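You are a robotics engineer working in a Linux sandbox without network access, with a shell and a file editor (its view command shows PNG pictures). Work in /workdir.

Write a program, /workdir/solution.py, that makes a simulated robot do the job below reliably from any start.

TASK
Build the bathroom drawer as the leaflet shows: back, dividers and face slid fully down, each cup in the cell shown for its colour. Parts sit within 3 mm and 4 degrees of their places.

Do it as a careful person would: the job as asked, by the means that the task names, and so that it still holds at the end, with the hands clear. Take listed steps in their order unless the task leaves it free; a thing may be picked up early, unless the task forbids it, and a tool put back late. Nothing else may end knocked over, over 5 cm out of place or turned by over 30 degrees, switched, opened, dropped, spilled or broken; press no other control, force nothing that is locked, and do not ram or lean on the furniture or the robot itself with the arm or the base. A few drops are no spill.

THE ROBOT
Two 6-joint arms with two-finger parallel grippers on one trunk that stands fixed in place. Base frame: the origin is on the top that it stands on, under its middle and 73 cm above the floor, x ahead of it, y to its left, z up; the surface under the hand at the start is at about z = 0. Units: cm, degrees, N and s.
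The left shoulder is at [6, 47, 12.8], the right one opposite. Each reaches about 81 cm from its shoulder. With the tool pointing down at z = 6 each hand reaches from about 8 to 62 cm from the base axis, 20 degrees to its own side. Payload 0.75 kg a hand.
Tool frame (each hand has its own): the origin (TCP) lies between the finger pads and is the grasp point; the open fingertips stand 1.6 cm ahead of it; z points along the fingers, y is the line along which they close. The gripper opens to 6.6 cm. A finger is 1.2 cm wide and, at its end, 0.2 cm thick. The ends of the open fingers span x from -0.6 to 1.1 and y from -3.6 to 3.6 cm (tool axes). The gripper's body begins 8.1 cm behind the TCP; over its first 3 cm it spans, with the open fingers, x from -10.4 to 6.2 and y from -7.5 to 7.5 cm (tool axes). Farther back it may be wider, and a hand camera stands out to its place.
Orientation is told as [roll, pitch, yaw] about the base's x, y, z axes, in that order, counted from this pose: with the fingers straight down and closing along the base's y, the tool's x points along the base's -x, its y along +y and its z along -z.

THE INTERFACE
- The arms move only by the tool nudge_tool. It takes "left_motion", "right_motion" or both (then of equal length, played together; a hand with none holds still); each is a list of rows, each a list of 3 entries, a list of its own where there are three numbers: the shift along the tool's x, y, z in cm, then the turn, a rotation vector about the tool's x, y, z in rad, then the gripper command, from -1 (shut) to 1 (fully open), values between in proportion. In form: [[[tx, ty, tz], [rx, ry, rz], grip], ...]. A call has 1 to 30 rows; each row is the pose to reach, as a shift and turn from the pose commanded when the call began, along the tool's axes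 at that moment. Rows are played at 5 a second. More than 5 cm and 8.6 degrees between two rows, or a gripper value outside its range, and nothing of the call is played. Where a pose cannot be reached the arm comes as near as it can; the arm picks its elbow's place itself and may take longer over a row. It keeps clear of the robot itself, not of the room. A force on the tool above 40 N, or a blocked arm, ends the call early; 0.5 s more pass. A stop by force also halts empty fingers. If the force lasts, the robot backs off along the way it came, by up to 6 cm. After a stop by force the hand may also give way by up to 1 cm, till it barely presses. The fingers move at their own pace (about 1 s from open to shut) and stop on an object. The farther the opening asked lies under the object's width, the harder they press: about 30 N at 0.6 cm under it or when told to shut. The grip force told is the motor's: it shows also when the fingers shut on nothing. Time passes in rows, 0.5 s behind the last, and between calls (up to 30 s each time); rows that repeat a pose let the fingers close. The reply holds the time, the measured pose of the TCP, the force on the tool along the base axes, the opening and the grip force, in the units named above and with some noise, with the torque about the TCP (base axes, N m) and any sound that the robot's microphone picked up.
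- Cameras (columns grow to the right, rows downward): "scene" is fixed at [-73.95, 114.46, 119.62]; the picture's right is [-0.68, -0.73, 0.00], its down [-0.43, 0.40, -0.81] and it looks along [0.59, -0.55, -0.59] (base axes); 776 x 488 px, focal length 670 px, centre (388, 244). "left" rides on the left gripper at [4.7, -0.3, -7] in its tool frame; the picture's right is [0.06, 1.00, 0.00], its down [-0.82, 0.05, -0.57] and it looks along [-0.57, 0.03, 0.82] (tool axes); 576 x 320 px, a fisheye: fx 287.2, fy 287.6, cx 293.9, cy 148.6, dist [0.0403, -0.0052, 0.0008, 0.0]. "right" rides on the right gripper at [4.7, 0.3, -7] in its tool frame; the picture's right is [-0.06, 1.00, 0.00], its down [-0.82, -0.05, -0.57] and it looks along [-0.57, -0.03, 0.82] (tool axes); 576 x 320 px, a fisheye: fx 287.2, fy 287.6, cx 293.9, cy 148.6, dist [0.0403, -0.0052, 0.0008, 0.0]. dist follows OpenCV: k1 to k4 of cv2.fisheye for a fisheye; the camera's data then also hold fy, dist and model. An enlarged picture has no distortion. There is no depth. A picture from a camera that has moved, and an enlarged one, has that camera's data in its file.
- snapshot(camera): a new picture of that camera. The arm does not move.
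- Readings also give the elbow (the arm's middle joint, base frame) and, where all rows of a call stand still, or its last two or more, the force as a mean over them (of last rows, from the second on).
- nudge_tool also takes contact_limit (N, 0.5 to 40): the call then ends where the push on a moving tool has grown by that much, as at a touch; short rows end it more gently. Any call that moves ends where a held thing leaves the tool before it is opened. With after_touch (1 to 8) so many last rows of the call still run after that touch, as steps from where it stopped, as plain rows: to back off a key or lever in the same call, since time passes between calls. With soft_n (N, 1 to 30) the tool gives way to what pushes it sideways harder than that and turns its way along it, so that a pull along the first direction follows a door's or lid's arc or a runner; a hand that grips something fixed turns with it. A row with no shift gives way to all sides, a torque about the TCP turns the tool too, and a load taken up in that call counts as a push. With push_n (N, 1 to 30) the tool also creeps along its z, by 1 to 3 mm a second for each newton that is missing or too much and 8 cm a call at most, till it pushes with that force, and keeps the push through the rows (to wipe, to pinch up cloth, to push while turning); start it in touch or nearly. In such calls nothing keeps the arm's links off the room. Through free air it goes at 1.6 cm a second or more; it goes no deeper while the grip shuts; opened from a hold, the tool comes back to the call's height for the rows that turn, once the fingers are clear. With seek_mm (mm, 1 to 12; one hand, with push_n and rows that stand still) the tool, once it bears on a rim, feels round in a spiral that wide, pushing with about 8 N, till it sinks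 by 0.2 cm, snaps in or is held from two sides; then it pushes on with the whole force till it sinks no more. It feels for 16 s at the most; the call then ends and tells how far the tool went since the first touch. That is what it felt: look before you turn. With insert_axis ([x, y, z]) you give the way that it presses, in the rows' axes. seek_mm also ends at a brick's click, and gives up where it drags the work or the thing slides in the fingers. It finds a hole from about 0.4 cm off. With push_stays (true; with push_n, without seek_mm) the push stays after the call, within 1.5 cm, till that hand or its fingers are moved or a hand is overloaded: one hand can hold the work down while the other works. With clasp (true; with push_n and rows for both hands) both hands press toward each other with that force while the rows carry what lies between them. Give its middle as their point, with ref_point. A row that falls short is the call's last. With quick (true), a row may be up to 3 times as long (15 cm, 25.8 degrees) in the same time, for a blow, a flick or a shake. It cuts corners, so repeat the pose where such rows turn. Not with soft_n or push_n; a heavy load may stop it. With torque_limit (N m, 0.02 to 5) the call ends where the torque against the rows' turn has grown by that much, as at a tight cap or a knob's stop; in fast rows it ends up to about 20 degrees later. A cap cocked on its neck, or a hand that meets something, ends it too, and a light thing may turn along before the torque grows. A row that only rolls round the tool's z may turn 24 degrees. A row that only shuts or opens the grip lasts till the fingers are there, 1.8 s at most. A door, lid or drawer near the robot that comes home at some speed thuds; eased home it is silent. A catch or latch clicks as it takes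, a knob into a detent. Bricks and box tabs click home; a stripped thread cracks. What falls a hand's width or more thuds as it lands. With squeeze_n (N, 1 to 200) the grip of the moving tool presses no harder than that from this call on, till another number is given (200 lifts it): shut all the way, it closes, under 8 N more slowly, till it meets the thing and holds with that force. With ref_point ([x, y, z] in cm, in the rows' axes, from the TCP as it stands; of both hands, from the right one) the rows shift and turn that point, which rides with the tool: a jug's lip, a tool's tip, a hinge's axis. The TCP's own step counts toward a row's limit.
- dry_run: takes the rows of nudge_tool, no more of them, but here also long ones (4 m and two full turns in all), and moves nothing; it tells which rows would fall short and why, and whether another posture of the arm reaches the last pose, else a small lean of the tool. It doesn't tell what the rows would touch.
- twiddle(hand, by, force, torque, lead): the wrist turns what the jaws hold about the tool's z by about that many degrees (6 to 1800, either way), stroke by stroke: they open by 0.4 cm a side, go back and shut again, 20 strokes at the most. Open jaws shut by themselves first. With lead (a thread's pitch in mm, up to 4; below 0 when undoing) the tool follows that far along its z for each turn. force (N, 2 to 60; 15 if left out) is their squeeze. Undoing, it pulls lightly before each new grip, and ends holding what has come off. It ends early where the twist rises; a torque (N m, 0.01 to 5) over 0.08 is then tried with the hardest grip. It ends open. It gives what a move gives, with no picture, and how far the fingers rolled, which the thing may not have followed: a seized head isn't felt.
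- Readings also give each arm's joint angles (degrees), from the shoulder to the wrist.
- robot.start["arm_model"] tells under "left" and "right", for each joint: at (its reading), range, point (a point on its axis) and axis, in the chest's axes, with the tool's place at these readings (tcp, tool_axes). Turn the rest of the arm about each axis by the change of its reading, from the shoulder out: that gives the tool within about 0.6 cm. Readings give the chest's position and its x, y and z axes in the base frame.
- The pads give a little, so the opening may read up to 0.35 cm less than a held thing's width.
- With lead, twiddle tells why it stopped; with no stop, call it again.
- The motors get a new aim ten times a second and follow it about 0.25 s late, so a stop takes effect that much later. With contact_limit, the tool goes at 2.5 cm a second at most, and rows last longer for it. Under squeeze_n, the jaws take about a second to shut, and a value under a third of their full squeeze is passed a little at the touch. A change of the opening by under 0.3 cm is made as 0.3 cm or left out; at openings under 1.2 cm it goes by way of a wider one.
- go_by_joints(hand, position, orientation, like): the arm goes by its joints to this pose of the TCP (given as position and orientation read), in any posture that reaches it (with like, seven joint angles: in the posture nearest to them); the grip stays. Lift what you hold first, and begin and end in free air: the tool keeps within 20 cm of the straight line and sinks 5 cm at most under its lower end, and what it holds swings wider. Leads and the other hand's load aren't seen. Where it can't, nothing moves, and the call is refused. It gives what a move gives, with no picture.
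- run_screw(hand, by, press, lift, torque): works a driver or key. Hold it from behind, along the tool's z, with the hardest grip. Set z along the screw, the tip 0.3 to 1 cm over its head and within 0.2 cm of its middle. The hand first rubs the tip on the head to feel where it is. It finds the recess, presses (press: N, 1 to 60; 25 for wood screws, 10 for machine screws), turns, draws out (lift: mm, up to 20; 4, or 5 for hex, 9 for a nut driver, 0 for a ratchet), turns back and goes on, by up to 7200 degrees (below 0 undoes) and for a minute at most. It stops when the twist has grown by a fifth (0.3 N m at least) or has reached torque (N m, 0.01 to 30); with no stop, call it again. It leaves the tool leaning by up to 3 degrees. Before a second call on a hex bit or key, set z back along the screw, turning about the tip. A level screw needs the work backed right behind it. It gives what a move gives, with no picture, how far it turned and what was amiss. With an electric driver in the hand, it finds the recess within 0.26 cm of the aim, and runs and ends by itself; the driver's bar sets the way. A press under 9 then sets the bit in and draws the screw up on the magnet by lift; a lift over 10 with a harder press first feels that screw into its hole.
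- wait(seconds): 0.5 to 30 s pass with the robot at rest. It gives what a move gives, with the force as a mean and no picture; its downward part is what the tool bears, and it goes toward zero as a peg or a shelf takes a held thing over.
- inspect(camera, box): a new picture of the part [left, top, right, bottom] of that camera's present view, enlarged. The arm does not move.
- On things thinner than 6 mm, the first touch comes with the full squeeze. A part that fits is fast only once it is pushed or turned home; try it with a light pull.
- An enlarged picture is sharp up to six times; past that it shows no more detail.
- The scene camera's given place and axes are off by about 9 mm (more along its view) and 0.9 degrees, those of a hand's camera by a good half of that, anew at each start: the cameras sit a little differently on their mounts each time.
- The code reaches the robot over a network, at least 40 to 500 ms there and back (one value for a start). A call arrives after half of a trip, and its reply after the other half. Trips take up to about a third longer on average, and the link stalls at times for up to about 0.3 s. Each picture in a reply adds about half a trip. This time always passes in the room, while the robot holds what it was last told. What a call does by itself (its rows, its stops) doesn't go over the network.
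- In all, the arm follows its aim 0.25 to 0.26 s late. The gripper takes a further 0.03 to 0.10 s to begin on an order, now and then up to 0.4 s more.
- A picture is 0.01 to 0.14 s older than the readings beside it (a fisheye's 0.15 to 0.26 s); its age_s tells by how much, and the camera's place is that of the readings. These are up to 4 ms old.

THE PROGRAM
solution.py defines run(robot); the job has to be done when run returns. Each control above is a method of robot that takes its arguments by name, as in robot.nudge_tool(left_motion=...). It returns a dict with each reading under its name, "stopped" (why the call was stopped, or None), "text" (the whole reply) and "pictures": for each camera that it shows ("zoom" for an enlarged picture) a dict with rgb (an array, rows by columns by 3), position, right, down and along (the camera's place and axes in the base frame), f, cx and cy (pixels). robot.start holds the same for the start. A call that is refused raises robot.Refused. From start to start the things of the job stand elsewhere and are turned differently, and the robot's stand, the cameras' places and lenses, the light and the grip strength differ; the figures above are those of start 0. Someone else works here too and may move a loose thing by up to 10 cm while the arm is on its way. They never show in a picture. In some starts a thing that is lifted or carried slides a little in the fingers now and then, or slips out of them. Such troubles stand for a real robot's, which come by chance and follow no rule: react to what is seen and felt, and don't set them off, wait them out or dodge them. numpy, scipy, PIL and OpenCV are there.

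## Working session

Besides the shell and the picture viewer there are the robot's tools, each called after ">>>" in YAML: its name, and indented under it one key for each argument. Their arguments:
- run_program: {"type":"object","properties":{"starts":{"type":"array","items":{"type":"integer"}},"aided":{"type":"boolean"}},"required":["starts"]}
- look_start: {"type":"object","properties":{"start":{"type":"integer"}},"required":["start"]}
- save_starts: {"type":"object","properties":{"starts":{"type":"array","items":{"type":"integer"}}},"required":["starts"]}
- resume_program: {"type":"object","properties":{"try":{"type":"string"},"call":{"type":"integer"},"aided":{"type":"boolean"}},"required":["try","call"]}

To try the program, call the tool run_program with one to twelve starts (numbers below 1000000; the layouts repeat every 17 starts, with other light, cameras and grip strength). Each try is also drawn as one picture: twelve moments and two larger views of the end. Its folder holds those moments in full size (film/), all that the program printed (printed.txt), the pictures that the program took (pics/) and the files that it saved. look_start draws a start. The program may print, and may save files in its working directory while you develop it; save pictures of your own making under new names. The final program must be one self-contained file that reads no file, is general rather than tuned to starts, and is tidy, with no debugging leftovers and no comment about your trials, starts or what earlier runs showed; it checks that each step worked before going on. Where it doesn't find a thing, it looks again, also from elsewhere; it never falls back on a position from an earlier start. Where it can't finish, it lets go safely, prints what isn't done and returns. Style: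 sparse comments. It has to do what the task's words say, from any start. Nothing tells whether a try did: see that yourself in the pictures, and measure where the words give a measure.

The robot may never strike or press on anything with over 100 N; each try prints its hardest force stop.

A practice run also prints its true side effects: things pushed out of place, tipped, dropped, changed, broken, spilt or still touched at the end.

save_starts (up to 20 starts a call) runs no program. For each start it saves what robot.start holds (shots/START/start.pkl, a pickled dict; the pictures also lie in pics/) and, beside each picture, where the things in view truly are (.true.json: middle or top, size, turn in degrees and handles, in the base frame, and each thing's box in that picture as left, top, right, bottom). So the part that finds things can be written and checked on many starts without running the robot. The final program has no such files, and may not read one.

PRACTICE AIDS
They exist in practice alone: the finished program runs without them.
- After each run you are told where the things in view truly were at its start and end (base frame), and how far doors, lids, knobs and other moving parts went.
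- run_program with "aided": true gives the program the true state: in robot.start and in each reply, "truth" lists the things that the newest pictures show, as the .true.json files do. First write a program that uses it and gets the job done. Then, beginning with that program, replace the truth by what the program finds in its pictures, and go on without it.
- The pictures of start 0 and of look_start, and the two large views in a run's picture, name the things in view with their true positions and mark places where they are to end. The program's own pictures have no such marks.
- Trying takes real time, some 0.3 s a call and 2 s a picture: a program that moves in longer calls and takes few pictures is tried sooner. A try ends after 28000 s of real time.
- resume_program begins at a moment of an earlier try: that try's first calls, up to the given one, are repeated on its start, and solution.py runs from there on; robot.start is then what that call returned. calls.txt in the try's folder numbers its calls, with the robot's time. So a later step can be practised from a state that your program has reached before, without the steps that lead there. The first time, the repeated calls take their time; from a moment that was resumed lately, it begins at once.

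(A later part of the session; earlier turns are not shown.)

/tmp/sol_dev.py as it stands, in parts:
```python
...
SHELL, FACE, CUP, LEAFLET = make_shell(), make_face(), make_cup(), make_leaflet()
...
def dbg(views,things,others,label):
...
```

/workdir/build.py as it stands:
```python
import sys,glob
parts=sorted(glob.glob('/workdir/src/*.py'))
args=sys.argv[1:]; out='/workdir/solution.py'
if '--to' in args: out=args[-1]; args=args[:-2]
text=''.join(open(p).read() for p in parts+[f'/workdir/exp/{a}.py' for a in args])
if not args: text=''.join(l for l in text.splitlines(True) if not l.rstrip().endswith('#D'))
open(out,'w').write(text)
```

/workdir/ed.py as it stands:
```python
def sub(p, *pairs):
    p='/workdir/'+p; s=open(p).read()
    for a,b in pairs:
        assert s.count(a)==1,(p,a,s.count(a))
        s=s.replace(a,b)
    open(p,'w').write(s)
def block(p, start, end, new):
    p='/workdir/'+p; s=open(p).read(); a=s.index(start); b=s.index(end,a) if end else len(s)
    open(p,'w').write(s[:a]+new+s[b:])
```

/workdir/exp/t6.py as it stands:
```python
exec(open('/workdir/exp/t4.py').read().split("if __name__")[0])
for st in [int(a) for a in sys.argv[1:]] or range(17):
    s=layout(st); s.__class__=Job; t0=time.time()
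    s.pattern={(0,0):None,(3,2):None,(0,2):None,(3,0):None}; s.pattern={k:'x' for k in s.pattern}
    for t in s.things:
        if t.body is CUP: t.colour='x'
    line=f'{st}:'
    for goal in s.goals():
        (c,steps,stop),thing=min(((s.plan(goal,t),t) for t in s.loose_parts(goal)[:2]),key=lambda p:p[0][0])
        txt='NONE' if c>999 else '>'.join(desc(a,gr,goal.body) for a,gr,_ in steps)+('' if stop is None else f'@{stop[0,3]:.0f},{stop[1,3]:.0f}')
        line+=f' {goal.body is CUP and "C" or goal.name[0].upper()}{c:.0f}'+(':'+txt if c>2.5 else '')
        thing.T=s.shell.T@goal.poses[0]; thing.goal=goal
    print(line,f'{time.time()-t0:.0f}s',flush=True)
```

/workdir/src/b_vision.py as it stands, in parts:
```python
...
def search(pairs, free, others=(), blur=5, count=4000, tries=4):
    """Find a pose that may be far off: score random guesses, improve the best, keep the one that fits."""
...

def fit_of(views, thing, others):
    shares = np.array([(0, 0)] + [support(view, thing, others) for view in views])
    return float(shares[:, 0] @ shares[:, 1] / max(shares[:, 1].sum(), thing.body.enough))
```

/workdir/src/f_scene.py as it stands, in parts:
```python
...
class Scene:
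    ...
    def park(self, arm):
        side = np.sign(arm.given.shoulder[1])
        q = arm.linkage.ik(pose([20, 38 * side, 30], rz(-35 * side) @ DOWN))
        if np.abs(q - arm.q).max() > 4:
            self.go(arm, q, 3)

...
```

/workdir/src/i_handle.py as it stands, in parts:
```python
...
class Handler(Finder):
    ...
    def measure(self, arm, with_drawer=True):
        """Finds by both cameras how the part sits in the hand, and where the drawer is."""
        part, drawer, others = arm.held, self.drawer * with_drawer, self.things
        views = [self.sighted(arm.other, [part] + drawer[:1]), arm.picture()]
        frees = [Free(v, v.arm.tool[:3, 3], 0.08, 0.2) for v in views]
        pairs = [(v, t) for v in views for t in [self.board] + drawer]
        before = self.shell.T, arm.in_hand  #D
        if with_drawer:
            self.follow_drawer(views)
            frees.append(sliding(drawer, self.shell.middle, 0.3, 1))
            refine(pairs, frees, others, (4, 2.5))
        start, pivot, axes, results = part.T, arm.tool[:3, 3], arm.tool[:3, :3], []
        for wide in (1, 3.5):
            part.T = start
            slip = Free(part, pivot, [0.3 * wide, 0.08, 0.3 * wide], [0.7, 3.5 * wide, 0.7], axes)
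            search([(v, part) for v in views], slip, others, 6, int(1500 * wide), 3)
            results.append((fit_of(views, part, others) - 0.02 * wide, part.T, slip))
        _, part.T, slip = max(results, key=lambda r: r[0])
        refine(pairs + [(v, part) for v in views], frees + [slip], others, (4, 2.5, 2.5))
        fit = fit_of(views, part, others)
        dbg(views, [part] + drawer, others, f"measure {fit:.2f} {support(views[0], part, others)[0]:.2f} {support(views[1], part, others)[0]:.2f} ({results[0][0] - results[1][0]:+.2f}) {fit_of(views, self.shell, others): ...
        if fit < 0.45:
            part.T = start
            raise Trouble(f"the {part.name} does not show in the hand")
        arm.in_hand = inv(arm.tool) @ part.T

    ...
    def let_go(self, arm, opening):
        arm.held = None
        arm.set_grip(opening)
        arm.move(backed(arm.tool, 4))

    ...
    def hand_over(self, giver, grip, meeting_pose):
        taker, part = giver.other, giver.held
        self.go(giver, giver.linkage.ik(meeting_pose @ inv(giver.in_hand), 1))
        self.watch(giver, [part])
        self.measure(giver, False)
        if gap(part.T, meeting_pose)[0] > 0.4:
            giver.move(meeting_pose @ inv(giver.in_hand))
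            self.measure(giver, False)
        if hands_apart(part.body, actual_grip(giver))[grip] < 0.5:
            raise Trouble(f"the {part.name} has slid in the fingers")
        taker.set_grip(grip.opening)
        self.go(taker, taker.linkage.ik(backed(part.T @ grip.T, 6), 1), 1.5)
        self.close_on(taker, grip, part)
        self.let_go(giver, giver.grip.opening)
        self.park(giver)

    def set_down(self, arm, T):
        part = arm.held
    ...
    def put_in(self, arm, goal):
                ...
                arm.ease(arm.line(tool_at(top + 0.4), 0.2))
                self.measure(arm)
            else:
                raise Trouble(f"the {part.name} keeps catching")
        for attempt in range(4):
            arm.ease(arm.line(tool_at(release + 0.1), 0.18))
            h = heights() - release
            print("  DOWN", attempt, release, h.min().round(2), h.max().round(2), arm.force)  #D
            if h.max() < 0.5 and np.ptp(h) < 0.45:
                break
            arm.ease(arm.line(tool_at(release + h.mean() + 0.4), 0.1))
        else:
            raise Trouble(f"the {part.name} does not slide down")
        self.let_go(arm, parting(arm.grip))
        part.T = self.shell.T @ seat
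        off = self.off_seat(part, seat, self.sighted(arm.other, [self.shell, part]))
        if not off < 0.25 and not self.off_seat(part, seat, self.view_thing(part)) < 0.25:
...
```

```bash
cd /workdir && f(){ sed -n "$2p" runs/018_start$1/log.txt | grep -v settle | sed -E 's/ \([-+][0-9.]+\)//; s/shell \[[^]]*\] //; s/measure //' | cut -c1-150; echo; }; f 39 12,30;  f 46 250,275; f 62 135,165; f 36 125,160
```

```text
== call 72 t=267.0 back
  #6 refit back 0.89
back 8.3 [('right', [-6.3, 0.0, 5.5], 24), ('left', [4.0, 0.0, 5.5], 12)] 
  #7 refit back 0.97
  gripped 0.83 0.9 [-0.6 0.1 -0.2mm 0.1 -0.1 0.1d] [0.6 0.7 0.5]
  #8 0.83 0.82 0.89 0.58 slid [-2.5 0.6 1.4mm 0.1 0.1 -0.3d]
  gripped 0.83 0.9 [0.3 -0.8 -0.2mm 0.0 -0.1 -0.3d] [0.  0.1 0.2]
  TROUBLE no free way for the right arm
== call 103 t=363.1 again
back 0.8 [('left', [3.9, 0.0, 5.5], 12)] 
  #9 0.81 0.79 0.95 0.80 slid [-1.1 0.6 -1.3mm -0.8 -0.2 -0.0d] at [3.4 0.4 88.3mm 0.7 -0.2 0.0d]
  #10 0.88 0.90 0.74 0.82 slid [-0.0 -0.0 0.9mm 0.2 -0.2 0.2d] at [-0.2 1.9 66.6mm -0.1 0.0 -0.2d]

  #108 0.80 0.75 0.91 0.69 slid [0.2 -0.0 0.1mm 0.1 -0.0 0.1d] at [-2.2 0.4 52.3mm -0.3 0.1 -0.2d]
  #109 0.80 0.74 0.95 0.67 slid [-0.1 0.0 -0.2mm 0.0 -0.6 -0.1d] at [2.9 -0.7 31.7mm 0.3 -1.2 0.1d]
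  GATE 4.5 0 3.1 3.24 [ 0.4  1.2 -1.5]
  drawer 0.55 elsewhere 0.55 [-0.2 0.0 0.0mm 0.0 -0.0 0.0d]
  #110 0.84 0.82 0.97 0.63 slid [-0.1 -0.0 -0.2mm 0.2 -0.2 0.1d] at [-0.4 -1.4 8.3mm -0.7 0.8 0.3d]
  DOWN 0 0.3 0.46 0.59 [ 0.6 -0.7  2.4]
  #111 0.84 0.82 0.97 0.68 slid [-0.1 -0.1 0.1mm 0.1 0.1 0.0d] at [-1.6 -1.3 8.4mm -0.4 0.9 0.2d]
  DOWN 1 0.3 0.48 0.6 [0.  0.3 2.7]
  #112 0.84 0.85 0.97 0.67 slid [0.1 0.1 0.1mm 0.0 -0.0 0.1d] at [-2.0 -1.2 8.4mm -0.4 0.9 0.2d]
  DOWN 2 0.3 0.48 0.6 [ 0.7 -2.2  2.6]
  drawer 0.55 elsewhere 0.55 [-0.1 0.0 0.0mm -0.0 -0.0 0.1d]
  #113 0.85 0.83 0.97 0.64 slid [0.1 -0.2 -0.1mm 0.1 0.0 -0.0d] at [-0.4 -1.3 8.5mm -0.5 0.7 0.1d]
  DOWN 3 0.3 0.49 0.6 [ 1.1 -4.3  4.1]
  TROUBLE the cup does not slide down
== call 744 t=1809.9 again
white cup 2.2 [('left', [0.5, -0.1, 5.2], 33)] 
  #114 0.77 0.70 0.94 0.68 slid [-0.2 0.2 0.2mm 0.6 0.9 0.4d] at [7.3 -1.6 83.8mm -0.5 0.6 0.1d]
  #115 0.79 0.71 0.95 0.67 slid [0.1 0.1 -0.1mm 0.1 -0.6 0.1d] at [3.6 -0.6 43.6mm -0.2 -1.3 -0.1d]
  drawer 0.55 elsewhere 0.55 [-0.2 -0.3 0.0mm 0.0 -0.0 0.1d]
  #116 0.80 0.72 0.97 0.67 slid [0.0 0.1 0.0mm 0.0 -0.1 -0.0d] at [-0.7 -0.5 45.7mm 0.0 -0.1 0.0d]

  gripped 5.12 5.15 [-0.2 -0.2 -0.4mm -0.1 0.1 -0.1d] [ 0.4 -0.8  1. ]
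  #63 0.81 0.89 0.63 0.66 slid [0.3 -0.0 1.0mm -0.0 -0.2 -0.0d] at [9.1 1.1 87.5mm -0.2 -0.4 -0.0d]
  #64 0.89 0.87 0.92 0.63 slid [-1.6 -0.0 -1.3mm 0.4 0.4 -0.2d] at [0.8 -0.9 49.2mm -0.5 0.7 0.1d]
  #65 0.93 0.96 0.92 0.50 slid [0.2 0.1 0.2mm -0.0 -0.4 -0.0d] at [0.0 0.6 35.8mm -0.0 -0.3 -0.2d]
  GATE 4.5 0 3.56 3.59 [ 0.3 -0.1 -1.2]
  #66 0.45 0.48 0.94 0.34 slid [0.3 -0.2 -0.9mm 0.1 0.2 0.0d] at [0.8 1.4 8.9mm 0.2 -0.3 0.0d]
  TROUBLE the cup does not show in the hand
== call 427 t=1090.4 again
teal cup 1.0 [('left', [0.2, -0.0, 6.0], 12)] 
  #67 0.85 0.85 0.86 0.70 slid [-0.2 -0.4 -0.6mm 0.1 0.9 0.4d] at [8.6 -0.3 85.8mm -0.2 0.9 -0.4d]
  #68 0.85 0.81 0.91 0.65 slid [0.2 -0.0 0.4mm -0.4 -0.1 -0.3d] at [0.0 1.3 47.2mm 0.5 -0.1 0.1d]
  #69 0.74 0.86 0.89 0.69 slid [-0.2 -0.3 -0.1mm -0.8 -0.8 -0.2d] at [2.0 0.7 37.5mm 0.7 -0.9 -0.1d]
  GATE 4.5 0 3.67 3.82 [-0.6  1.2 -1.2]
  #70 0.42 0.86 0.87 0.69 slid [0.1 0.3 0.1mm 0.1 -0.5 -0.0d] at [2.3 0.5 7.3mm 0.1 -0.9 -0.1d]
  TROUBLE the cup does not show in the hand
== call 455 t=1161.0 again
teal cup 1.0 [('left', [0.1, 0.1, 5.9], 12)] 
  #71 0.88 0.88 0.88 0.58 slid [2.4 0.4 1.2mm 0.4 0.4 -0.2d] at [-11.1 0.1 88.9mm -0.5 0.9 0.5d]
  #72 0.90 0.91 0.88 0.50 slid [-0.2 -0.1 -0.3mm 0.1 0.0 0.1d] at [0.2 0.2 48.4mm -0.0 -0.2 -0.0d]
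  #73 0.91 0.92 0.89 0.48 slid [-0.0 -0.0 0.0mm 0.1 -0.1 0.1d] at [0.7 -0.3 37.5mm 0.0 -0.4 0.1d]
  GATE 4.5 0 3.73 3.76 [-0.6  0.  -1.5]
  #74 0.87 0.91 0.90 0.54 slid [-0.2 -0.1 0.1mm 0.1 -0.1 -0.1d] at [-0.8 -0.2 7.3mm -0.0 -0.2 -0.1d]
  DOWN 0 0.6 0.12 0.14 [ 0.3 -0.3 -0.9]
  #75 seated 0.89 -0.17 [-0.8 -0.6 -2.0mm 0.3 -0.3 0.6d]

  #55 refit short divider 0.72
  gripped 0.51 0.6 [0.2 1.0 0.7mm -0.1 0.1 -0.1d] [0.  0.5 0.2]
  STOP 385 nudge_tool stopped in row 15 (left hand): the held thing left the tool; the commanded pose is now the measured one
  TROUBLE the left arm was stopped: stopped in row 15 (left hand): the held thing left the tool; the commanded pose is now the measured one
== call 386 t=1089.9 again
  DROPPED short divider [33.28 31.49 13.46]
  #56 refit short divider 0.89 0.68
  #57 refit short divider 0.87 0.65
short divider 9.8 [('left', [-4.7, 1.4, 2.2], 90), ('right', [4.7, 0.0, 3.6], 12)] 
  #58 refit short divider 0.92
  gripped 4.38 4.5 [-0.4 -0.2 -0.5mm 0.0 -0.2 0.3d] [-0.4  0.6  0. ]
  #59 0.76 0.84 0.60 0.27 slid [-2.5 1.3 0.3mm 0.3 1.1 -0.4d]
  #60 0.87 0.86 0.88 0.39 slid [-1.2 0.0 -0.4mm 0.2 -0.2 0.1d]
  gripped 0.51 0.6 [0.5 0.1 -0.2mm -0.0 -0.0 -0.1d] [0.5 0.6 0. ]
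  #61 0.78 0.75 0.82 0.70 slid [2.1 0.1 0.5mm -0.4 0.4 0.1d] at [2.0 -0.1 88.2mm -0.4 -0.4 0.0d]
  TROUBLE the short divider cannot be put in as it is held
== call 443 t=1251.3 again
short divider 9.7 [('right', [4.4, 0.0, 3.8], 12), ('left', [-4.7, 0.0, 0.9], 180), ('right', [0.0, 0.0, 3.6], 12)] 
  #62 0.75 0.72 0.79 0.53 slid [-2.6 -0.6 -0.7mm 0.3 -0.3 0.1d]
  gripped 0.51 0.6 [0.6 -0.1 -0.1mm 0.0 0.0 0.2d] [ 0.8 -0.7  0.2]
  #63 0.85 0.84 0.92 0.69 slid [0.7 0.5 0.5mm 0.2 0.2 -0.1d]
  gripped 0.51 0.6 [0.9 -1.7 -0.2mm 0.2 0.2 -0.2d] [0.5 1.3 1.2]
```

```bash
cd /workdir && grep -l "left the tool\|DROPPED" runs/*/log.txt runs/*/printed.txt 2>/dev/null; grep -h -B4 "DROPPED" runs/*/log.txt | grep -v "settle\|TROUBLE\|== call" | cut -c1-150; echo; grep -H "drawer moved\|has been moved" runs/*/log.txt | cut -c1-120; echo; python - <<'E'
import glob,re
for f in sorted(glob.glob('/workdir/runs/01[5-8]_*/log.txt')):
    out=[]
    for l in open(f):
        m=re.search(r'slid \[([-\d.]+) ([-\d.]+) ([-\d.]+)mm ([-\d.]+) ([-\d.]+) ([-\d.]+)d',l)
        if m:
            v=[float(x) for x in m.groups()]
            if max(map(abs,v[:3]))>5 or max(map(abs,v[3:]))>4: out.append(v)
    if out: print(f.split('/')[-2],out)
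E
```

```text
runs/015_start4/log.txt
runs/018_start36/log.txt
runs/015_start4/printed.txt
runs/018_start36/printed.txt
  gripped 0.5 0.6 [0.1 0.2 -0.1mm -0.0 0.0 -0.0d] [-0.9  0.4  0.4]
  STOP 305 nudge_tool stopped in row 11 (right hand): the held thing left the tool; the commanded pose is now the measured one
  DROPPED long divider [ 31.46 -30.17  10.11]
--
  gripped 0.51 0.6 [0.2 1.0 0.7mm -0.1 0.1 -0.1d] [0.  0.5 0.2]
  STOP 385 nudge_tool stopped in row 15 (left hand): the held thing left the tool; the commanded pose is now the measured one
  DROPPED short divider [33.28 31.49 13.46]

runs/015_start15/log.txt:  #15 drawer moved
runs/015_start15/log.txt:  TROUBLE the drawer has been moved
runs/015_start15/log.txt:  #22 drawer moved
runs/015_start15/log.txt:  TROUBLE the drawer has been moved
runs/015_start15/log.txt:  #30 drawer moved
runs/015_start15/log.txt:  TROUBLE the drawer has been moved
runs/015_start9/log.txt:  #16 drawer moved
runs/015_start9/log.txt:  TROUBLE the drawer has been moved
runs/016_start15/log.txt:  #56 drawer moved
runs/016_start15/log.txt:  TROUBLE the drawer has been moved
runs/016_start15/log.txt:  #57 drawer moved
runs/016_start15/log.txt:  TROUBLE the drawer has been moved

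015_start12 [[-5.6, -0.0, -9.9, 1.3, 5.8, -0.3], [-0.7, 0.4, -0.2, -0.9, 4.3, 0.7], [-4.3, -0.1, -5.2, 1.1, 5.3, -0.4], [6.4, 0.3, -25.6, 0.0, -5.1, 0.0], [7.3, 0.2, -19.1, -0.5, -4.2, -0.1]]
015_start15 [[-1.3, -0.2, 0.7, -0.2, 6.6, 0.3], [-4.2, 1.2, -6.2, -0.2, 7.4, 0.1], [0.5, 0.2, -6.5, 0.3, -5.4, -0.3], [-0.2, 0.3, -0.6, 1.0, -5.8, 0.2], [2.7, -1.7, -9.0, 0.2, -4.6, 0.1]]
015_start4 [[-1.4, -0.0, 0.4, -0.2, 7.1, -0.0], [-6.5, 0.2, -23.7, -0.3, 4.6, -0.1]]
015_start8 [[-4.8, -0.0, 1.1, -0.1, 6.2, 0.3], [-7.1, 0.5, 1.4, 0.7, 5.9, 1.3], [-5.1, -0.2, 3.0, -0.5, 6.6, -0.9], [-3.9, -0.2, 1.5, -0.7, 10.3, -0.8], [-4.1, -0.0, 4.4, -0.1, 6.1, 0.1], [-7.4, 0.2, 7.9, -0.7, -0.0, 0.9]]
015_start9 [[-4.3, 0.3, -9.2, 0.8, 5.2, 0.3], [-2.8, -0.6, -1.4, -0.7, 8.5, -0.3], [3.2, 0.4, -7.5, -0.0, -6.2, 0.0], [1.8, 0.1, -0.2, -0.1, -8.5, 0.2]]
016_start9 [[3.9, -0.1, -4.6, -0.1, -18.1, 0.0]]
018_start34 [[-0.4, -0.1, -7.6, -0.6, 6.0, -0.1], [-4.9, 0.4, 7.4, -0.2, 0.0, -0.2]]
018_start36 [[-8.9, 0.2, 11.9, 0.7, -0.6, -0.4]]
018_start44 [[-3.1, 1.3, 17.7, 0.5, -0.5, 0.1], [-1.9, -0.2, 5.6, -0.1, 2.7, -0.1], [-1.3, 0.7, -5.6, -0.0, 3.7, 0.0]]
018_start46 [[2.7, 0.0, -6.6, -0.3, 3.2, -0.3]]
```

```bash
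cd /workdir && python - <<'E'
from ed import *
sub('src/b_vision.py',
("def fit_of(views, thing, others):","def fit_of(views, thing, others, exposed=1.0):"),
("max(shares[:, 1].sum(), thing.body.enough))","max(shares[:, 1].sum(), exposed * thing.body.enough))"))
sub('src/i_handle.py',
("""        fit = fit_of(views, part, others)
        dbg(views, [part] + drawer""","""        fit = fit_of(views, part, others, 0.5 if with_drawer else 1)
        dbg(views, [part] + drawer"""),
("            if h.max() < 0.5 and np.ptp(h) < 0.45:","            if h.max() < (0.9 if part.body is CUP else 0.5) and np.ptp(h) < 0.45:"),
("""        self.let_go(giver, giver.grip.opening)
        self.park(giver)
""","""        self.let_go(giver, giver.grip.opening)
        with contextlib.suppress(NoWay):
            self.park(giver)
"""))
E
python build.py harness; (timeout 570 python exp/t6.py 2>&1 | cut -c1-200)
```

```text
0: B0 L0 L2 S0 S1 S0 C3:l(-0,6;24) C2 C2 C3:l(-0,6;24) F7:r(0,1;180)>l(0,9;24) 16s
1: B8:r(6,6;36)>l(-2,6;12) L7:r(4,4;24)>l(-4,4;24) L1 S0 S0 S0 C2 C2 C2 C3:l(-0,6;24) F2 32s
2: B8:r(6,6;24)>l(-4,6;12) L7:r(4,4;24)>l(-4,4;24) L0 S0 S0 S2 C2 C2 C2 C3:l(0,6;24) F1 23s
3: B0 L0 L0 S0 S1 S0 C2 C2 C4:l(1,6;36) C7:l(-0,5;45)@10,16 F11:r(-4,9;36)>l(2,9;36) 19s
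4: B1 L0 L0 S1 S1 S1 C4:l(0,6;24) C2 C2 C5:l(-1,6;36) F1 8s
5: B8:r(6,6;24)>l(-4,6;12) L7:r(4,4;24)>l(-4,4;24) L3:r(-2,4;24) S0 S0 S1 C2 C2 C2 C3:l(0,6;24) F1 26s
6: B1 L0 L0 S8:l(-6,4;50)>r(0,4;12) S2 S8:l(-6,4;50)>r(0,4;12) C2 C5:l(0,6;0)@13,1 C4:l(0,6;24) C6:l(-1,6;48) F1 14s
7: B3:r(2,6;24) L1 L0 S0 S0 S0 C2 C2 C2 C3:l(0,6;12) F1 7s
8: B0 L0 L0 S2 S2 S4:l(5,4;12) C5:l(1,6;36) C3:r(0,6;12) C2 C5:l(0,6;0)@13,7 F1 8s
9: B0 L0 L1 S0 S0 S0 C2 C2 C2 C3:l(0,6;12) F5:r(-2,9;36) 6s
10: B5:r(-4,6;36) L1 L1 S1 S0 S8:l(-6,4;50)>r(0,4;12) C2 C4:l(1,6;36) C2 C5:l(-1,6;36) F1 9s
11: B2 L1 L1 S0 S0 S1 C2 C3:l(0,6;24) C2 C4:l(-1,6;36) F1 7s
12: B0 L0 L0 S2 S0 S9:l(-6,4;24)>r(6,4;12) C2 C5:l(1,6;36) C2 C14:l(-2,3;90)>r(0,6;12) F1 12s
13: B8:r(6,6;36)>l(-2,6;12) L4:r(-2,4;24) L0 S0 S0 S1 C2 C2 C2 C4:l(1,6;36) F8:r(0,1;180)>l(0,9;36) 20s
14: B1 L1 L2 S0 S0 S7:l(-6,5;0) C3:l(0,6;24) C2 C2 C3:l(0,6;12) F7:r(-4,9;50) 8s
15: B2 L0 L0 S0 S3:l(0,4;12) S0 C3:l(-0,6;24) C2 C3:l(0,6;12) C2 F1 5s
16: B0 L0 L0 S1 S3:l(5,4;12) S0 C3:l(0,6;24) C3:l(0,6;12) C4:r(0,6;24) C2 F9:r(-4,9;36) 6s
```

>>> run_program:
  starts: [61,63,54,49,50,51,52,53,56,58,60,65]

```text
start 61: the program ran to its end; ended at 1706 s after 731 calls; force stops 0; side effects: none; picture: runs/024_start61/film.png
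truly, at the start (base frame, cm): drawer shell middle [38.2, 2.2, 4.7], turned -81.0 degrees; drawer back middle [31.5, -24.8, 4.4], turned 0.0 degrees; long divider middle [31.5, -16.0, 3.5], turned 0.0 degrees; long divider middle [31.5, -20.3, 3.5], turned 0.0 degrees; short divider middle [33.5, 23.0, 3.5], turned 0.0 degrees; short divider middle [33.5, 27.0, 3.5], turned 0.0 degrees; short divider middle [33.5, 31.0, 3.5], turned 0.0 degrees; square cup middle [14.1, 12.3, 3.8], turned -13.0 degrees; square cup middle [34.0, 37.9, 4.3], turned -62.0 degrees; square cup middle [42.8, 48.5, 2.5], turned 174.0 degrees; square cup middle [23.6, 40.6, 4.3], turned -49.0 degrees; bathroom drawer face middle [31.5, -31.3, 6.0], turned 0.0 degrees; drawer kit board middle [31.5, 4.0, 1.4], turned -90.0 degrees; leaflet middle [56.8, 42.0, 13.3], turned -90.0 degrees
truly, at the end (base frame, cm): drawer shell middle [38.1, 2.2, 4.7], turned -81.0 degrees; drawer back middle [47.2, 3.6, 5.0], turned 99.0 degrees; long divider middle [35.1, 1.7, 4.1], turned -81.0 degrees; long divider middle [41.1, 2.6, 4.1], turned 99.0 degrees; short divider middle [38.1, 2.2, 4.1], turned 9.0 degrees; short divider middle [37.2, 8.1, 4.1], turned 9.0 degrees; short divider middle [39.0, -3.8, 4.1], turned -171.0 degrees; square cup middle [36.9, 11.0, 4.9], turned 99.0 degrees; square cup middle [43.6, 6.0, 4.9], turned 101.0 degrees; square cup middle [39.4, -6.7, 4.9], turned -83.0 degrees; square cup middle [32.6, -1.8, 4.9], turned -171.0 degrees; bathroom drawer face middle [26.2, 0.4, 6.0], turned -81.0 degrees; leaflet middle [56.8, 42.0, 13.3], turned -90.0 degrees
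The drawer is built. | calls 731 pics 170 t 1706.2 real 3321 cpu 438

start 63: the program ran to its end; ended at 1739 s after 781 calls; force stops 0; side effects: none; picture: runs/024_start63/film.png
truly, at the start (base frame, cm): drawer shell middle [25.4, -6.7, 4.7], turned -86.0 degrees; drawer back middle [31.3, -34.3, 4.4], turned 0.0 degrees; long divider middle [31.3, -25.5, 3.5], turned 0.0 degrees; long divider middle [31.3, -29.8, 3.5], turned 0.0 degrees; short divider middle [33.3, 13.5, 3.5], turned 0.0 degrees; short divider middle [33.3, 17.5, 3.5], turned 0.0 degrees; short divider middle [33.4, 21.5, 3.5], turned 0.0 degrees; square cup middle [18.3, 38.6, 2.5], turned 73.0 degrees; square cup middle [17.9, 19.2, 4.3], turned -114.0 degrees; square cup middle [34.8, 26.5, 4.3], turned -17.0 degrees; square cup middle [27.6, 29.0, 4.3], turned -90.0 degrees; bathroom drawer face middle [31.3, -40.7, 6.0], turned 0.0 degrees; drawer kit board middle [31.3, -5.5, 1.4], turned -90.0 degrees; leaflet middle [56.8, 32.0, 13.3], turned -90.0 degrees
truly, at the end (base frame, cm): drawer shell middle [25.4, -6.6, 4.7], turned -86.0 degrees; drawer back middle [34.6, -6.1, 5.0], turned -86.0 degrees; long divider middle [28.4, -6.5, 4.1], turned -86.0 degrees; long divider middle [22.4, -6.8, 4.1], turned -86.0 degrees; short divider middle [25.4, -6.6, 4.1], turned 3.0 degrees; short divider middle [25.0, -0.6, 4.1], turned 3.0 degrees; short divider middle [25.8, -12.7, 4.1], turned -176.0 degrees; square cup middle [19.6, -10.0, 4.9], turned 5.0 degrees; square cup middle [31.2, -3.3, 4.9], turned 1.0 degrees; square cup middle [26.0, -15.7, 4.9], turned 3.0 degrees; square cup middle [24.9, 2.4, 4.9], turned 4.0 degrees; bathroom drawer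 face middle [13.3, -7.3, 6.0], turned -86.0 degrees; leaflet middle [56.8, 32.0, 13.3], turned -90.0 degrees
The drawer is built. | calls 781 pics 170 t 1739.0 real 3225 cpu 401

start 54: the program ran to its end; ended at 2221 s after 1003 calls; force stops 1, the hardest at 44 N; side effects: none; picture: runs/024_start54/film.png
truly, at the start (base frame, cm): drawer shell middle [25.5, -2.8, 4.7], turned 164.0 degrees; drawer back middle [31.5, -34.8, 4.4], turned 0.0 degrees; long divider middle [31.5, -26.0, 3.5], turned 0.0 degrees; long divider middle [31.5, -30.3, 3.5], turned 0.0 degrees; short divider middle [33.5, 13.0, 3.5], turned 0.0 degrees; short divider middle [33.5, 17.0, 3.5], turned 0.0 degrees; short divider middle [33.5, 21.0, 3.5], turned 0.0 degrees; square cup middle [17.3, 17.0, 4.3], turned -6.0 degrees; square cup middle [18.4, 38.9, 2.5], turned -18.0 degrees; square cup middle [42.9, 28.5, 4.3], turned -90.0 degrees; square cup middle [27.7, 28.5, 4.3], turned -90.0 degrees; bathroom drawer face middle [34.5, -44.4, 6.0], turned 0.0 degrees; leaflet middle [56.8, 32.0, 13.3], turned -90.0 degrees; drawer kit board middle [31.5, -6.0, 1.4], turned -90.0 degrees
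truly, at the end (base frame, cm): drawer shell middle [25.6, -2.5, 4.7], turned 164.0 degrees; drawer back middle [23.1, -11.4, 5.0], turned 164.0 degrees; long divider middle [24.7, -5.3, 4.1], turned 164.0 degrees; long divider middle [26.4, 0.5, 4.1], turned 164.0 degrees; short divider middle [25.6, -2.5, 4.1], turned -106.0 degrees; short divider middle [31.4, -4.2, 4.1], turned -106.0 degrees; short divider middle [19.7, -0.7, 4.1], turned -106.0 degrees; square cup middle [34.3, -5.0, 4.9], turned 74.0 degrees; square cup middle [26.9, -9.1, 4.9], turned -14.0 degrees; square cup middle [17.0, -0.1, 4.9], turned 74.0 degrees; square cup middle [24.2, 4.3, 4.9], turned 164.0 degrees; bathroom drawer face middle [28.9, 9.1, 6.0], turned 164.0 degrees; leaflet middle [56.8, 32.0, 13.3], turned -90.0 degrees; drawer kit board middle [31.5, -6.0, 1.4], turned -90.0 degrees
TROUBLE the left arm was stopped: stopped in row 12 (left hand): the f | TROUBLE the cup is not where it was | The drawer is built. | calls 1003 pics 182 t 2221.2 real 3873 cpu 498

start 49: the program ran to its end; ended at 1647 s after 776 calls; force stops 0; side effects: none; picture: runs/024_start49/film.png
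truly, at the start (base frame, cm): drawer shell middle [19.1, -2.0, 4.7], turned 98.0 degrees; drawer back middle [29.7, -28.7, 4.4], turned 0.0 degrees; long divider middle [29.6, -19.9, 3.5], turned 0.0 degrees; long divider middle [29.6, -24.2, 3.5], turned 0.0 degrees; short divider middle [31.4, 19.1, 3.5], turned 0.0 degrees; short divider middle [31.4, 23.1, 3.5], turned 0.0 degrees; short divider middle [31.4, 27.1, 3.5], turned 0.0 degrees; square cup middle [22.1, 37.4, 4.3], turned 70.0 degrees; square cup middle [30.5, 38.4, 4.3], turned 45.0 degrees; square cup middle [40.7, 34.6, 4.3], turned -90.0 degrees; square cup middle [17.5, 20.2, 4.3], turned -146.0 degrees; bathroom drawer face middle [29.7, -35.2, 6.0], turned 0.0 degrees; drawer kit board middle [29.5, 0.1, 1.4], turned -90.0 degrees; leaflet middle [56.8, 37.0, 13.3], turned -90.0 degrees
truly, at the end (base frame, cm): drawer shell middle [19.0, -1.8, 4.7], turned 98.0 degrees; drawer back middle [10.0, -3.1, 5.0], turned -82.0 degrees; long divider middle [16.1, -2.3, 4.1], turned 98.0 degrees; long divider middle [22.1, -1.5, 4.1], turned 97.0 degrees; short divider middle [19.1, -1.9, 4.1], turned -173.0 degrees; short divider middle [19.9, -7.9, 4.1], turned 8.0 degrees; short divider middle [18.3, 4.1, 4.1], turned -172.0 degrees; square cup middle [24.7, 1.8, 4.9], turned 97.0 degrees; square cup middle [13.5, -5.7, 4.9], turned -171.0 degrees; square cup middle [17.8, 7.0, 4.9], turned 8.0 degrees; square cup middle [20.2, -10.8, 4.9], turned -82.0 degrees; bathroom drawer face middle [31.0, -0.3, 6.0], turned 98.0 degrees; leaflet middle [56.8, 37.0, 13.3], turned -90.0 degrees
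TROUBLE the cup is not in the fingers | The drawer is built. | calls 776 pics 175 t 1646.4 real 3107 cpu 382

start 50: the program ran to its end; ended at 2402 s after 951 calls; force stops 0; side effects: none; picture: runs/024_start50/film.png
truly, at the start (base frame, cm): drawer shell middle [24.9, -7.4, 4.7], turned 158.0 degrees; drawer back middle [31.5, -34.8, 4.4], turned 0.0 degrees; long divider middle [31.5, -26.0, 3.5], turned 0.0 degrees; long divider middle [31.5, -30.3, 3.5], turned 0.0 degrees; short divider middle [33.5, 13.0, 3.5], turned 0.0 degrees; short divider middle [33.5, 17.0, 3.5], turned 0.0 degrees; short divider middle [33.5, 21.0, 3.5], turned 0.0 degrees; square cup middle [19.9, 31.4, 4.3], turned 144.0 degrees; square cup middle [30.0, 28.9, 4.3], turned -128.0 degrees; square cup middle [40.3, 27.4, 4.3], turned -118.0 degrees; square cup middle [17.2, 15.9, 4.3], turned -73.0 degrees; bathroom drawer face middle [32.5, -43.2, 6.0], turned 172.0 degrees; drawer kit board middle [31.5, -6.0, 1.4], turned -90.0 degrees; leaflet middle [56.8, 32.0, 13.3], turned -90.0 degrees
truly, at the end (base frame, cm): drawer shell middle [22.3, -5.7, 4.7], turned 171.0 degrees; drawer back middle [20.8, -14.7, 5.0], turned 171.0 degrees; long divider middle [22.7, -2.6, 4.1], turned 171.0 degrees; long divider middle [21.8, -8.6, 4.1], turned 171.0 degrees; short divider middle [22.3, -5.6, 4.1], turned -99.0 degrees; short divider middle [28.2, -6.6, 4.1], turned 81.0 degrees; short divider middle [16.3, -4.6, 4.1], turned -99.0 degrees; square cup middle [20.3, 0.7, 4.9], turned -8.0 degrees; square cup middle [24.3, -12.1, 4.9], turned 79.0 degrees; square cup middle [13.4, -4.1, 4.9], turned 171.0 degrees; square cup middle [31.3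, -6.9, 4.9], turned 171.0 degrees; bathroom drawer face middle [24.3, 6.3, 6.0], turned 171.0 degrees; leaflet middle [56.8, 32.0, 13.3], turned -90.0 degrees
TROUBLE the face cannot be put in as it is held | TROUBLE the face cannot be put in as it is held | TROUBLE the face cannot be put in as it is held | TROUBLE the drawer has been moved | The drawer is built. | calls 951 pics 219 t 2402.3 real 4290 cpu 569

start 51: the program ran to its end; ended at 1871 s after 821 calls; force stops 0; side effects: none; picture: runs/024_start51/film.png
truly, at the start (base frame, cm): drawer shell middle [26.2, 1.2, 4.7], turned 80.0 degrees; drawer back middle [31.5, -24.8, 4.4], turned 0.0 degrees; long divider middle [31.5, -16.0, 3.5], turned 0.0 degrees; long divider middle [31.5, -20.3, 3.5], turned 0.0 degrees; short divider middle [33.5, 23.0, 3.5], turned 0.0 degrees; short divider middle [33.5, 27.0, 3.5], turned 0.0 degrees; short divider middle [33.5, 31.0, 3.5], turned 0.0 degrees; square cup middle [23.9, 44.5, 4.0], turned 149.0 degrees; square cup middle [11.2, 20.2, 2.5], turned -177.0 degrees; square cup middle [36.0, 40.3, 4.3], turned -154.0 degrees; square cup middle [17.7, 27.6, 4.3], turned -13.0 degrees; bathroom drawer face middle [27.2, -39.9, 2.3], turned -26.0 degrees; drawer kit board middle [31.5, 4.0, 1.4], turned -90.0 degrees; leaflet middle [56.8, 42.0, 13.3], turned -90.0 degrees
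truly, at the end (base frame, cm): drawer shell middle [26.2, 1.7, 4.7], turned 79.0 degrees; drawer back middle [17.2, 3.4, 5.0], turned -101.0 degrees; long divider middle [29.3, 1.2, 4.1], turned 79.0 degrees; long divider middle [23.3, 2.3, 4.1], turned -101.0 degrees; short divider middle [26.3, 1.7, 4.1], turned 169.0 degrees; short divider middle [25.2, -4.3, 4.1], turned -10.0 degrees; short divider middle [27.4, 7.6, 4.1], turned 170.0 degrees; square cup middle [32.9, 3.7, 4.9], turned -11.0 degrees; square cup middle [27.9, 10.6, 4.9], turned -100.0 degrees; square cup middle [19.8, -0.2, 4.9], turned -10.0 degrees; square cup middle [24.8, -7.1, 4.9], turned -10.0 degrees; bathroom drawer face middle [38.1, -0.5, 6.0], turned 79.0 degrees; leaflet middle [56.8, 42.0, 13.3], turned -90.0 degrees
TROUBLE the right arm cannot make a straight move | The drawer is built. | calls 821 pics 189 t 1870.6 real 3569 cpu 450

start 52: the program ran to its end; ended at 1942 s after 857 calls; force stops 0; side effects: none; picture: runs/024_start52/film.png
truly, at the start (base frame, cm): drawer shell middle [30.1, 4.5, 4.7], turned -11.0 degrees; drawer back middle [31.5, -24.8, 4.4], turned 0.0 degrees; long divider middle [31.5, -16.0, 3.5], turned 0.0 degrees; long divider middle [31.5, -20.3, 3.5], turned 0.0 degrees; short divider middle [33.5, 23.0, 3.5], turned 0.0 degrees; short divider middle [33.5, 27.0, 3.5], turned 0.0 degrees; short divider middle [33.5, 31.0, 3.5], turned 0.0 degrees; square cup middle [19.6, 42.9, 4.3], turned 88.0 degrees; square cup middle [35.3, 38.5, 4.3], turned -90.0 degrees; square cup middle [42.9, 38.5, 4.3], turned -90.0 degrees; square cup middle [17.0, 24.5, 4.3], turned 39.0 degrees; bathroom drawer face middle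 [31.6, -41.3, 2.0], turned -10.0 degrees; leaflet middle [56.8, 42.0, 13.3], turned -90.0 degrees; drawer kit board middle [31.5, 4.0, 1.4], turned -90.0 degrees
truly, at the end (base frame, cm): drawer shell middle [30.1, 4.5, 4.7], turned -11.0 degrees; drawer back middle [31.9, 13.5, 5.0], turned -11.0 degrees; long divider middle [30.7, 7.4, 4.1], turned -11.0 degrees; long divider middle [29.5, 1.4, 4.1], turned -11.0 degrees; short divider middle [30.1, 4.4, 4.1], turned 79.0 degrees; short divider middle [24.2, 5.6, 4.1], turned 79.0 degrees; short divider middle [36.1, 3.2, 4.1], turned 78.0 degrees; square cup middle [21.1, 6.0, 4.9], turned 79.0 degrees; square cup middle [28.4, 10.8, 4.9], turned -11.0 degrees; square cup middle [39.0, 2.7, 4.9], turned -13.0 degrees; square cup middle [32.0, -2.2, 4.9], turned 79.0 degrees; bathroom drawer face middle [27.8, -7.4, 6.0], turned -11.0 degrees; leaflet middle [56.8, 42.0, 13.3], turned -90.0 degrees
TROUBLE the long divider keeps catching | The drawer is built. | calls 857 pics 197 t 1942.3 real 3712 cpu 501

start 53: the program ran to its end; ended at 1789 s after 868 calls; force stops 0; side effects: none; picture: runs/024_start53/film.png
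truly, at the start (base frame, cm): drawer shell middle [30.6, 3.6, 4.7], turned -18.0 degrees; drawer back middle [31.5, -24.8, 4.4], turned 0.0 degrees; long divider middle [31.5, -16.0, 3.5], turned 0.0 degrees; long divider middle [31.5, -20.3, 3.5], turned 0.0 degrees; short divider middle [33.5, 23.0, 3.5], turned 0.0 degrees; short divider middle [33.5, 27.0, 3.5], turned 0.0 degrees; short divider middle [33.5, 31.0, 3.5], turned 0.0 degrees; square cup middle [18.4, 32.2, 4.3], turned 79.0 degrees; square cup middle [36.0, 35.7, 4.3], turned 14.0 degrees; square cup middle [19.3, 24.1, 4.3], turned 51.0 degrees; square cup middle [22.6, 40.8, 4.3], turned -94.0 degrees; bathroom drawer face middle [31.5, -31.3, 6.0], turned 0.0 degrees; drawer kit board middle [31.5, 4.0, 1.4], turned -90.0 degrees; leaflet middle [56.8, 42.0, 13.3], turned -90.0 degrees
truly, at the end (base frame, cm): drawer shell middle [30.7, 3.5, 4.7], turned -18.0 degrees; drawer back middle [33.6, 12.3, 5.0], turned -18.0 degrees; long divider middle [31.6, 6.3, 4.1], turned -18.0 degrees; long divider middle [29.7, 0.6, 4.1], turned -18.0 degrees; short divider middle [30.7, 3.5, 4.1], turned 72.0 degrees; short divider middle [24.9, 5.3, 4.1], turned 72.0 degrees; short divider middle [36.4, 1.6, 4.1], turned -108.0 degrees; square cup middle [22.2, 6.3, 4.9], turned 163.0 degrees; square cup middle [29.6, 10.1, 4.9], turned 71.0 degrees; square cup middle [39.2, 0.8, 4.9], turned 162.0 degrees; square cup middle [31.7, -3.3, 4.9], turned -18.0 degrees; bathroom drawer face middle [26.9, -8.0, 6.0], turned -18.0 degrees; leaflet middle [56.8, 42.0, 13.3], turned -90.0 degrees
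TROUBLE the right arm was stopped: stopped in row 6 (right hand): the  | DROPPED face [ 31.42 -30.86   9.98] | The drawer is built. | calls 868 pics 184 t 1788.9 real 3351 cpu 442

start 56: the program ran to its end; ended at 1825 s after 829 calls; force stops 0; side effects: none; picture: runs/024_start56/film.png
truly, at the start (base frame, cm): drawer shell middle [36.2, 7.9, 4.7], turned -4.0 degrees; drawer back middle [31.5, -24.8, 4.4], turned 0.0 degrees; long divider middle [31.5, -16.0, 3.5], turned 0.0 degrees; long divider middle [31.5, -20.3, 3.5], turned 0.0 degrees; short divider middle [33.5, 23.0, 3.5], turned 0.0 degrees; short divider middle [33.5, 27.0, 3.5], turned 0.0 degrees; short divider middle [33.5, 31.0, 3.5], turned 0.0 degrees; square cup middle [13.9, 31.4, 3.7], turned -81.0 degrees; square cup middle [14.6, 22.6, 3.9], turned -20.0 degrees; square cup middle [42.9, 38.5, 4.3], turned -90.0 degrees; square cup middle [33.5, 37.7, 4.3], turned -157.0 degrees; bathroom drawer face middle [31.5, -31.3, 6.0], turned 0.0 degrees; leaflet middle [56.8, 42.0, 13.3], turned -90.0 degrees; drawer kit board middle [31.5, 4.0, 1.4], turned -90.0 degrees
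truly, at the end (base frame, cm): drawer shell middle [36.3, 7.8, 4.7], turned -4.0 degrees; drawer back middle [36.9, 16.9, 5.0], turned -4.0 degrees; long divider middle [36.1, 4.7, 4.1], turned -4.0 degrees; long divider middle [36.5, 10.7, 4.1], turned -4.0 degrees; short divider middle [36.3, 7.7, 4.1], turned 86.0 degrees; short divider middle [30.2, 8.1, 4.1], turned 86.0 degrees; short divider middle [42.3, 7.3, 4.1], turned 86.0 degrees; square cup middle [39.0, 1.6, 4.9], turned 85.0 degrees; square cup middle [33.6, 14.0, 4.9], turned -4.0 degrees; square cup middle [45.3, 7.1, 4.9], turned -5.0 degrees; square cup middle [27.3, 8.3, 4.9], turned 177.0 degrees; bathroom drawer face middle [35.4, -4.3, 6.0], turned -4.0 degrees; leaflet middle [56.8, 42.0, 13.3], turned -90.0 degrees
The drawer is built. | calls 829 pics 178 t 1825.3 real 3505 cpu 489

start 58: the program ran to its end; ended at 1778 s after 806 calls; force stops 0; side effects: none; picture: runs/024_start58/film.png
truly, at the start (base frame, cm): drawer shell middle [24.3, 3.8, 4.7], turned 22.0 degrees; drawer back middle [31.5, -24.8, 4.4], turned 0.0 degrees; long divider middle [31.5, -16.0, 3.5], turned 0.0 degrees; long divider middle [31.5, -20.3, 3.5], turned 0.0 degrees; short divider middle [33.5, 23.0, 3.5], turned 0.0 degrees; short divider middle [33.5, 27.0, 3.5], turned 0.0 degrees; short divider middle [33.5, 31.0, 3.5], turned 0.0 degrees; square cup middle [18.4, 30.0, 4.3], turned 30.0 degrees; square cup middle [19.8, 38.5, 4.3], turned -38.0 degrees; square cup middle [42.9, 38.5, 4.3], turned -90.0 degrees; square cup middle [35.7, 40.1, 4.3], turned 73.0 degrees; bathroom drawer face middle [31.5, -31.3, 6.0], turned 0.0 degrees; drawer kit board middle [31.5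, 4.0, 1.4], turned -90.0 degrees; leaflet middle [56.8, 42.0, 13.3], turned -90.0 degrees
truly, at the end (base frame, cm): drawer shell middle [24.4, 3.8, 4.7], turned 21.0 degrees; drawer back middle [21.0, 12.3, 5.0], turned -159.0 degrees; long divider middle [23.4, 6.5, 4.1], turned 21.0 degrees; long divider middle [25.5, 0.9, 4.1], turned 21.0 degrees; short divider middle [30.1, 5.9, 4.1], turned 112.0 degrees; short divider middle [24.4, 3.7, 4.1], turned 111.0 degrees; short divider middle [18.8, 1.5, 4.1], turned 111.0 degrees; square cup middle [29.6, -0.8, 4.9], turned 112.0 degrees; square cup middle [32.8, 6.9, 4.9], turned 21.0 degrees; square cup middle [19.4, 8.3, 4.9], turned 20.0 degrees; square cup middle [16.0, 0.6, 4.9], turned -68.0 degrees; bathroom drawer face middle [28.8, -7.5, 6.0], turned 21.0 degrees; leaflet middle [56.8, 42.0, 13.3], turned -90.0 degrees
Not done: long divider is not fully down | calls 806 pics 171 t 1777.6 real 3366 cpu 428

start 60: the program ran to its end; ended at 3227 s after 1296 calls; force stops 2, the hardest at 52 N; side effects: none; picture: runs/024_start60/film.png
truly, at the start (base frame, cm): drawer shell middle [22.6, 3.4, 4.7], turned 118.0 degrees; drawer back middle [31.5, -24.8, 4.4], turned 0.0 degrees; long divider middle [31.5, -16.0, 3.5], turned 0.0 degrees; long divider middle [31.5, -20.3, 3.5], turned 0.0 degrees; short divider middle [33.5, 23.0, 3.5], turned 0.0 degrees; short divider middle [33.5, 27.0, 3.5], turned 0.0 degrees; short divider middle [33.5, 31.0, 3.5], turned 0.0 degrees; square cup middle [18.2, 38.5, 4.3], turned -138.0 degrees; square cup middle [17.4, 27.7, 4.3], turned -129.0 degrees; square cup middle [35.4, 40.9, 4.3], turned -64.0 degrees; square cup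 middle [27.7, 38.5, 4.3], turned -90.0 degrees; bathroom drawer face middle [27.1, -34.5, 6.0], turned 2.0 degrees; leaflet middle [56.8, 42.0, 13.3], turned -90.0 degrees; drawer kit board middle [31.5, 4.0, 1.4], turned -90.0 degrees
truly, at the end (base frame, cm): drawer shell middle [22.1, 6.4, 4.7], turned 118.0 degrees; drawer back middle [14.0, 2.1, 5.0], turned 118.0 degrees; long divider middle [19.5, 5.0, 4.1], turned 118.0 degrees; long divider middle [24.9, 7.8, 4.1], turned 118.0 degrees; short divider middle [22.2, 6.4, 4.1], turned -153.0 degrees; short divider middle [25.0, 1.0, 4.1], turned -152.0 degrees; short divider middle [19.3, 11.7, 4.1], turned -153.0 degrees; square cup middle [26.0, 11.8, 4.9], turned -62.0 degrees; square cup middle [18.2, 1.1, 4.9], turned 28.0 degrees; square cup middle [19.7, 0.5, 11.1], turned -54.0 degrees; square cup middle [26.3, -1.6, 4.9], turned -152.0 degrees; bathroom drawer face middle [27.1, -34.4, 6.0], turned 2.0 degrees; leaflet middle [56.8, 42.0, 13.3], turned -90.0 degrees
TROUBLE the long divider keeps catching | TROUBLE the cup is not in its seat | TROUBLE the left arm was stopped: stopped in row 4 (left hand): the fo | TROUBLE the drawer has been moved | TROUBLE the cup does not show in the hand | Not done: white cup, white cup, face (no white cup was found) | calls 1296 pics 324 t 3227.0 real 5772 cpu 923

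start 65: the program ran to its end; ended at 1740 s after 836 calls; force stops 0; side effects: none; picture: runs/024_start65/film.png
truly, at the start (base frame, cm): drawer shell middle [33.6, 7.2, 4.7], turned 94.0 degrees; drawer back middle [31.5, -24.8, 4.4], turned 0.0 degrees; long divider middle [31.5, -16.0, 3.5], turned 0.0 degrees; long divider middle [31.5, -20.3, 3.5], turned 0.0 degrees; short divider middle [33.5, 23.0, 3.5], turned 0.0 degrees; short divider middle [33.5, 27.0, 3.5], turned 0.0 degrees; short divider middle [33.5, 31.0, 3.5], turned 0.0 degrees; square cup middle [14.1, 27.3, 3.7], turned -97.0 degrees; square cup middle [19.2, 41.7, 4.3], turned -15.0 degrees; square cup middle [42.9, 38.5, 4.3], turned -90.0 degrees; square cup middle [26.5, 41.2, 4.3], turned -91.0 degrees; bathroom drawer face middle [31.5, -31.3, 6.0], turned 0.0 degrees; leaflet middle [56.8, 42.0, 13.3], turned -90.0 degrees; drawer kit board middle [31.5, 4.0, 1.4], turned -90.0 degrees
truly, at the end (base frame, cm): drawer shell middle [33.6, 7.2, 4.7], turned 94.0 degrees; drawer back middle [24.4, 6.5, 5.0], turned -86.0 degrees; long divider middle [30.7, 6.9, 4.1], turned -86.0 degrees; long divider middle [36.7, 7.4, 4.1], turned 94.0 degrees; short divider middle [33.2, 13.2, 4.1], turned -175.0 degrees; short divider middle [33.6, 7.2, 4.1], turned -176.0 degrees; short divider middle [34.1, 1.2, 4.1], turned 4.0 degrees; square cup middle [39.3, 10.8, 4.9], turned -175.0 degrees; square cup middle [33.0, 16.2, 4.9], turned 95.0 degrees; square cup middle [28.0, 3.6, 4.9], turned 94.0 degrees; square cup middle [34.2, -1.8, 4.9], turned 4.0 degrees; bathroom drawer face middle [45.7, 8.1, 6.0], turned 94.0 degrees; leaflet middle [56.8, 42.0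, 13.3], turned -90.0 degrees
The drawer is built. | calls 836 pics 182 t 1739.7 real 3253 cpu 441
```

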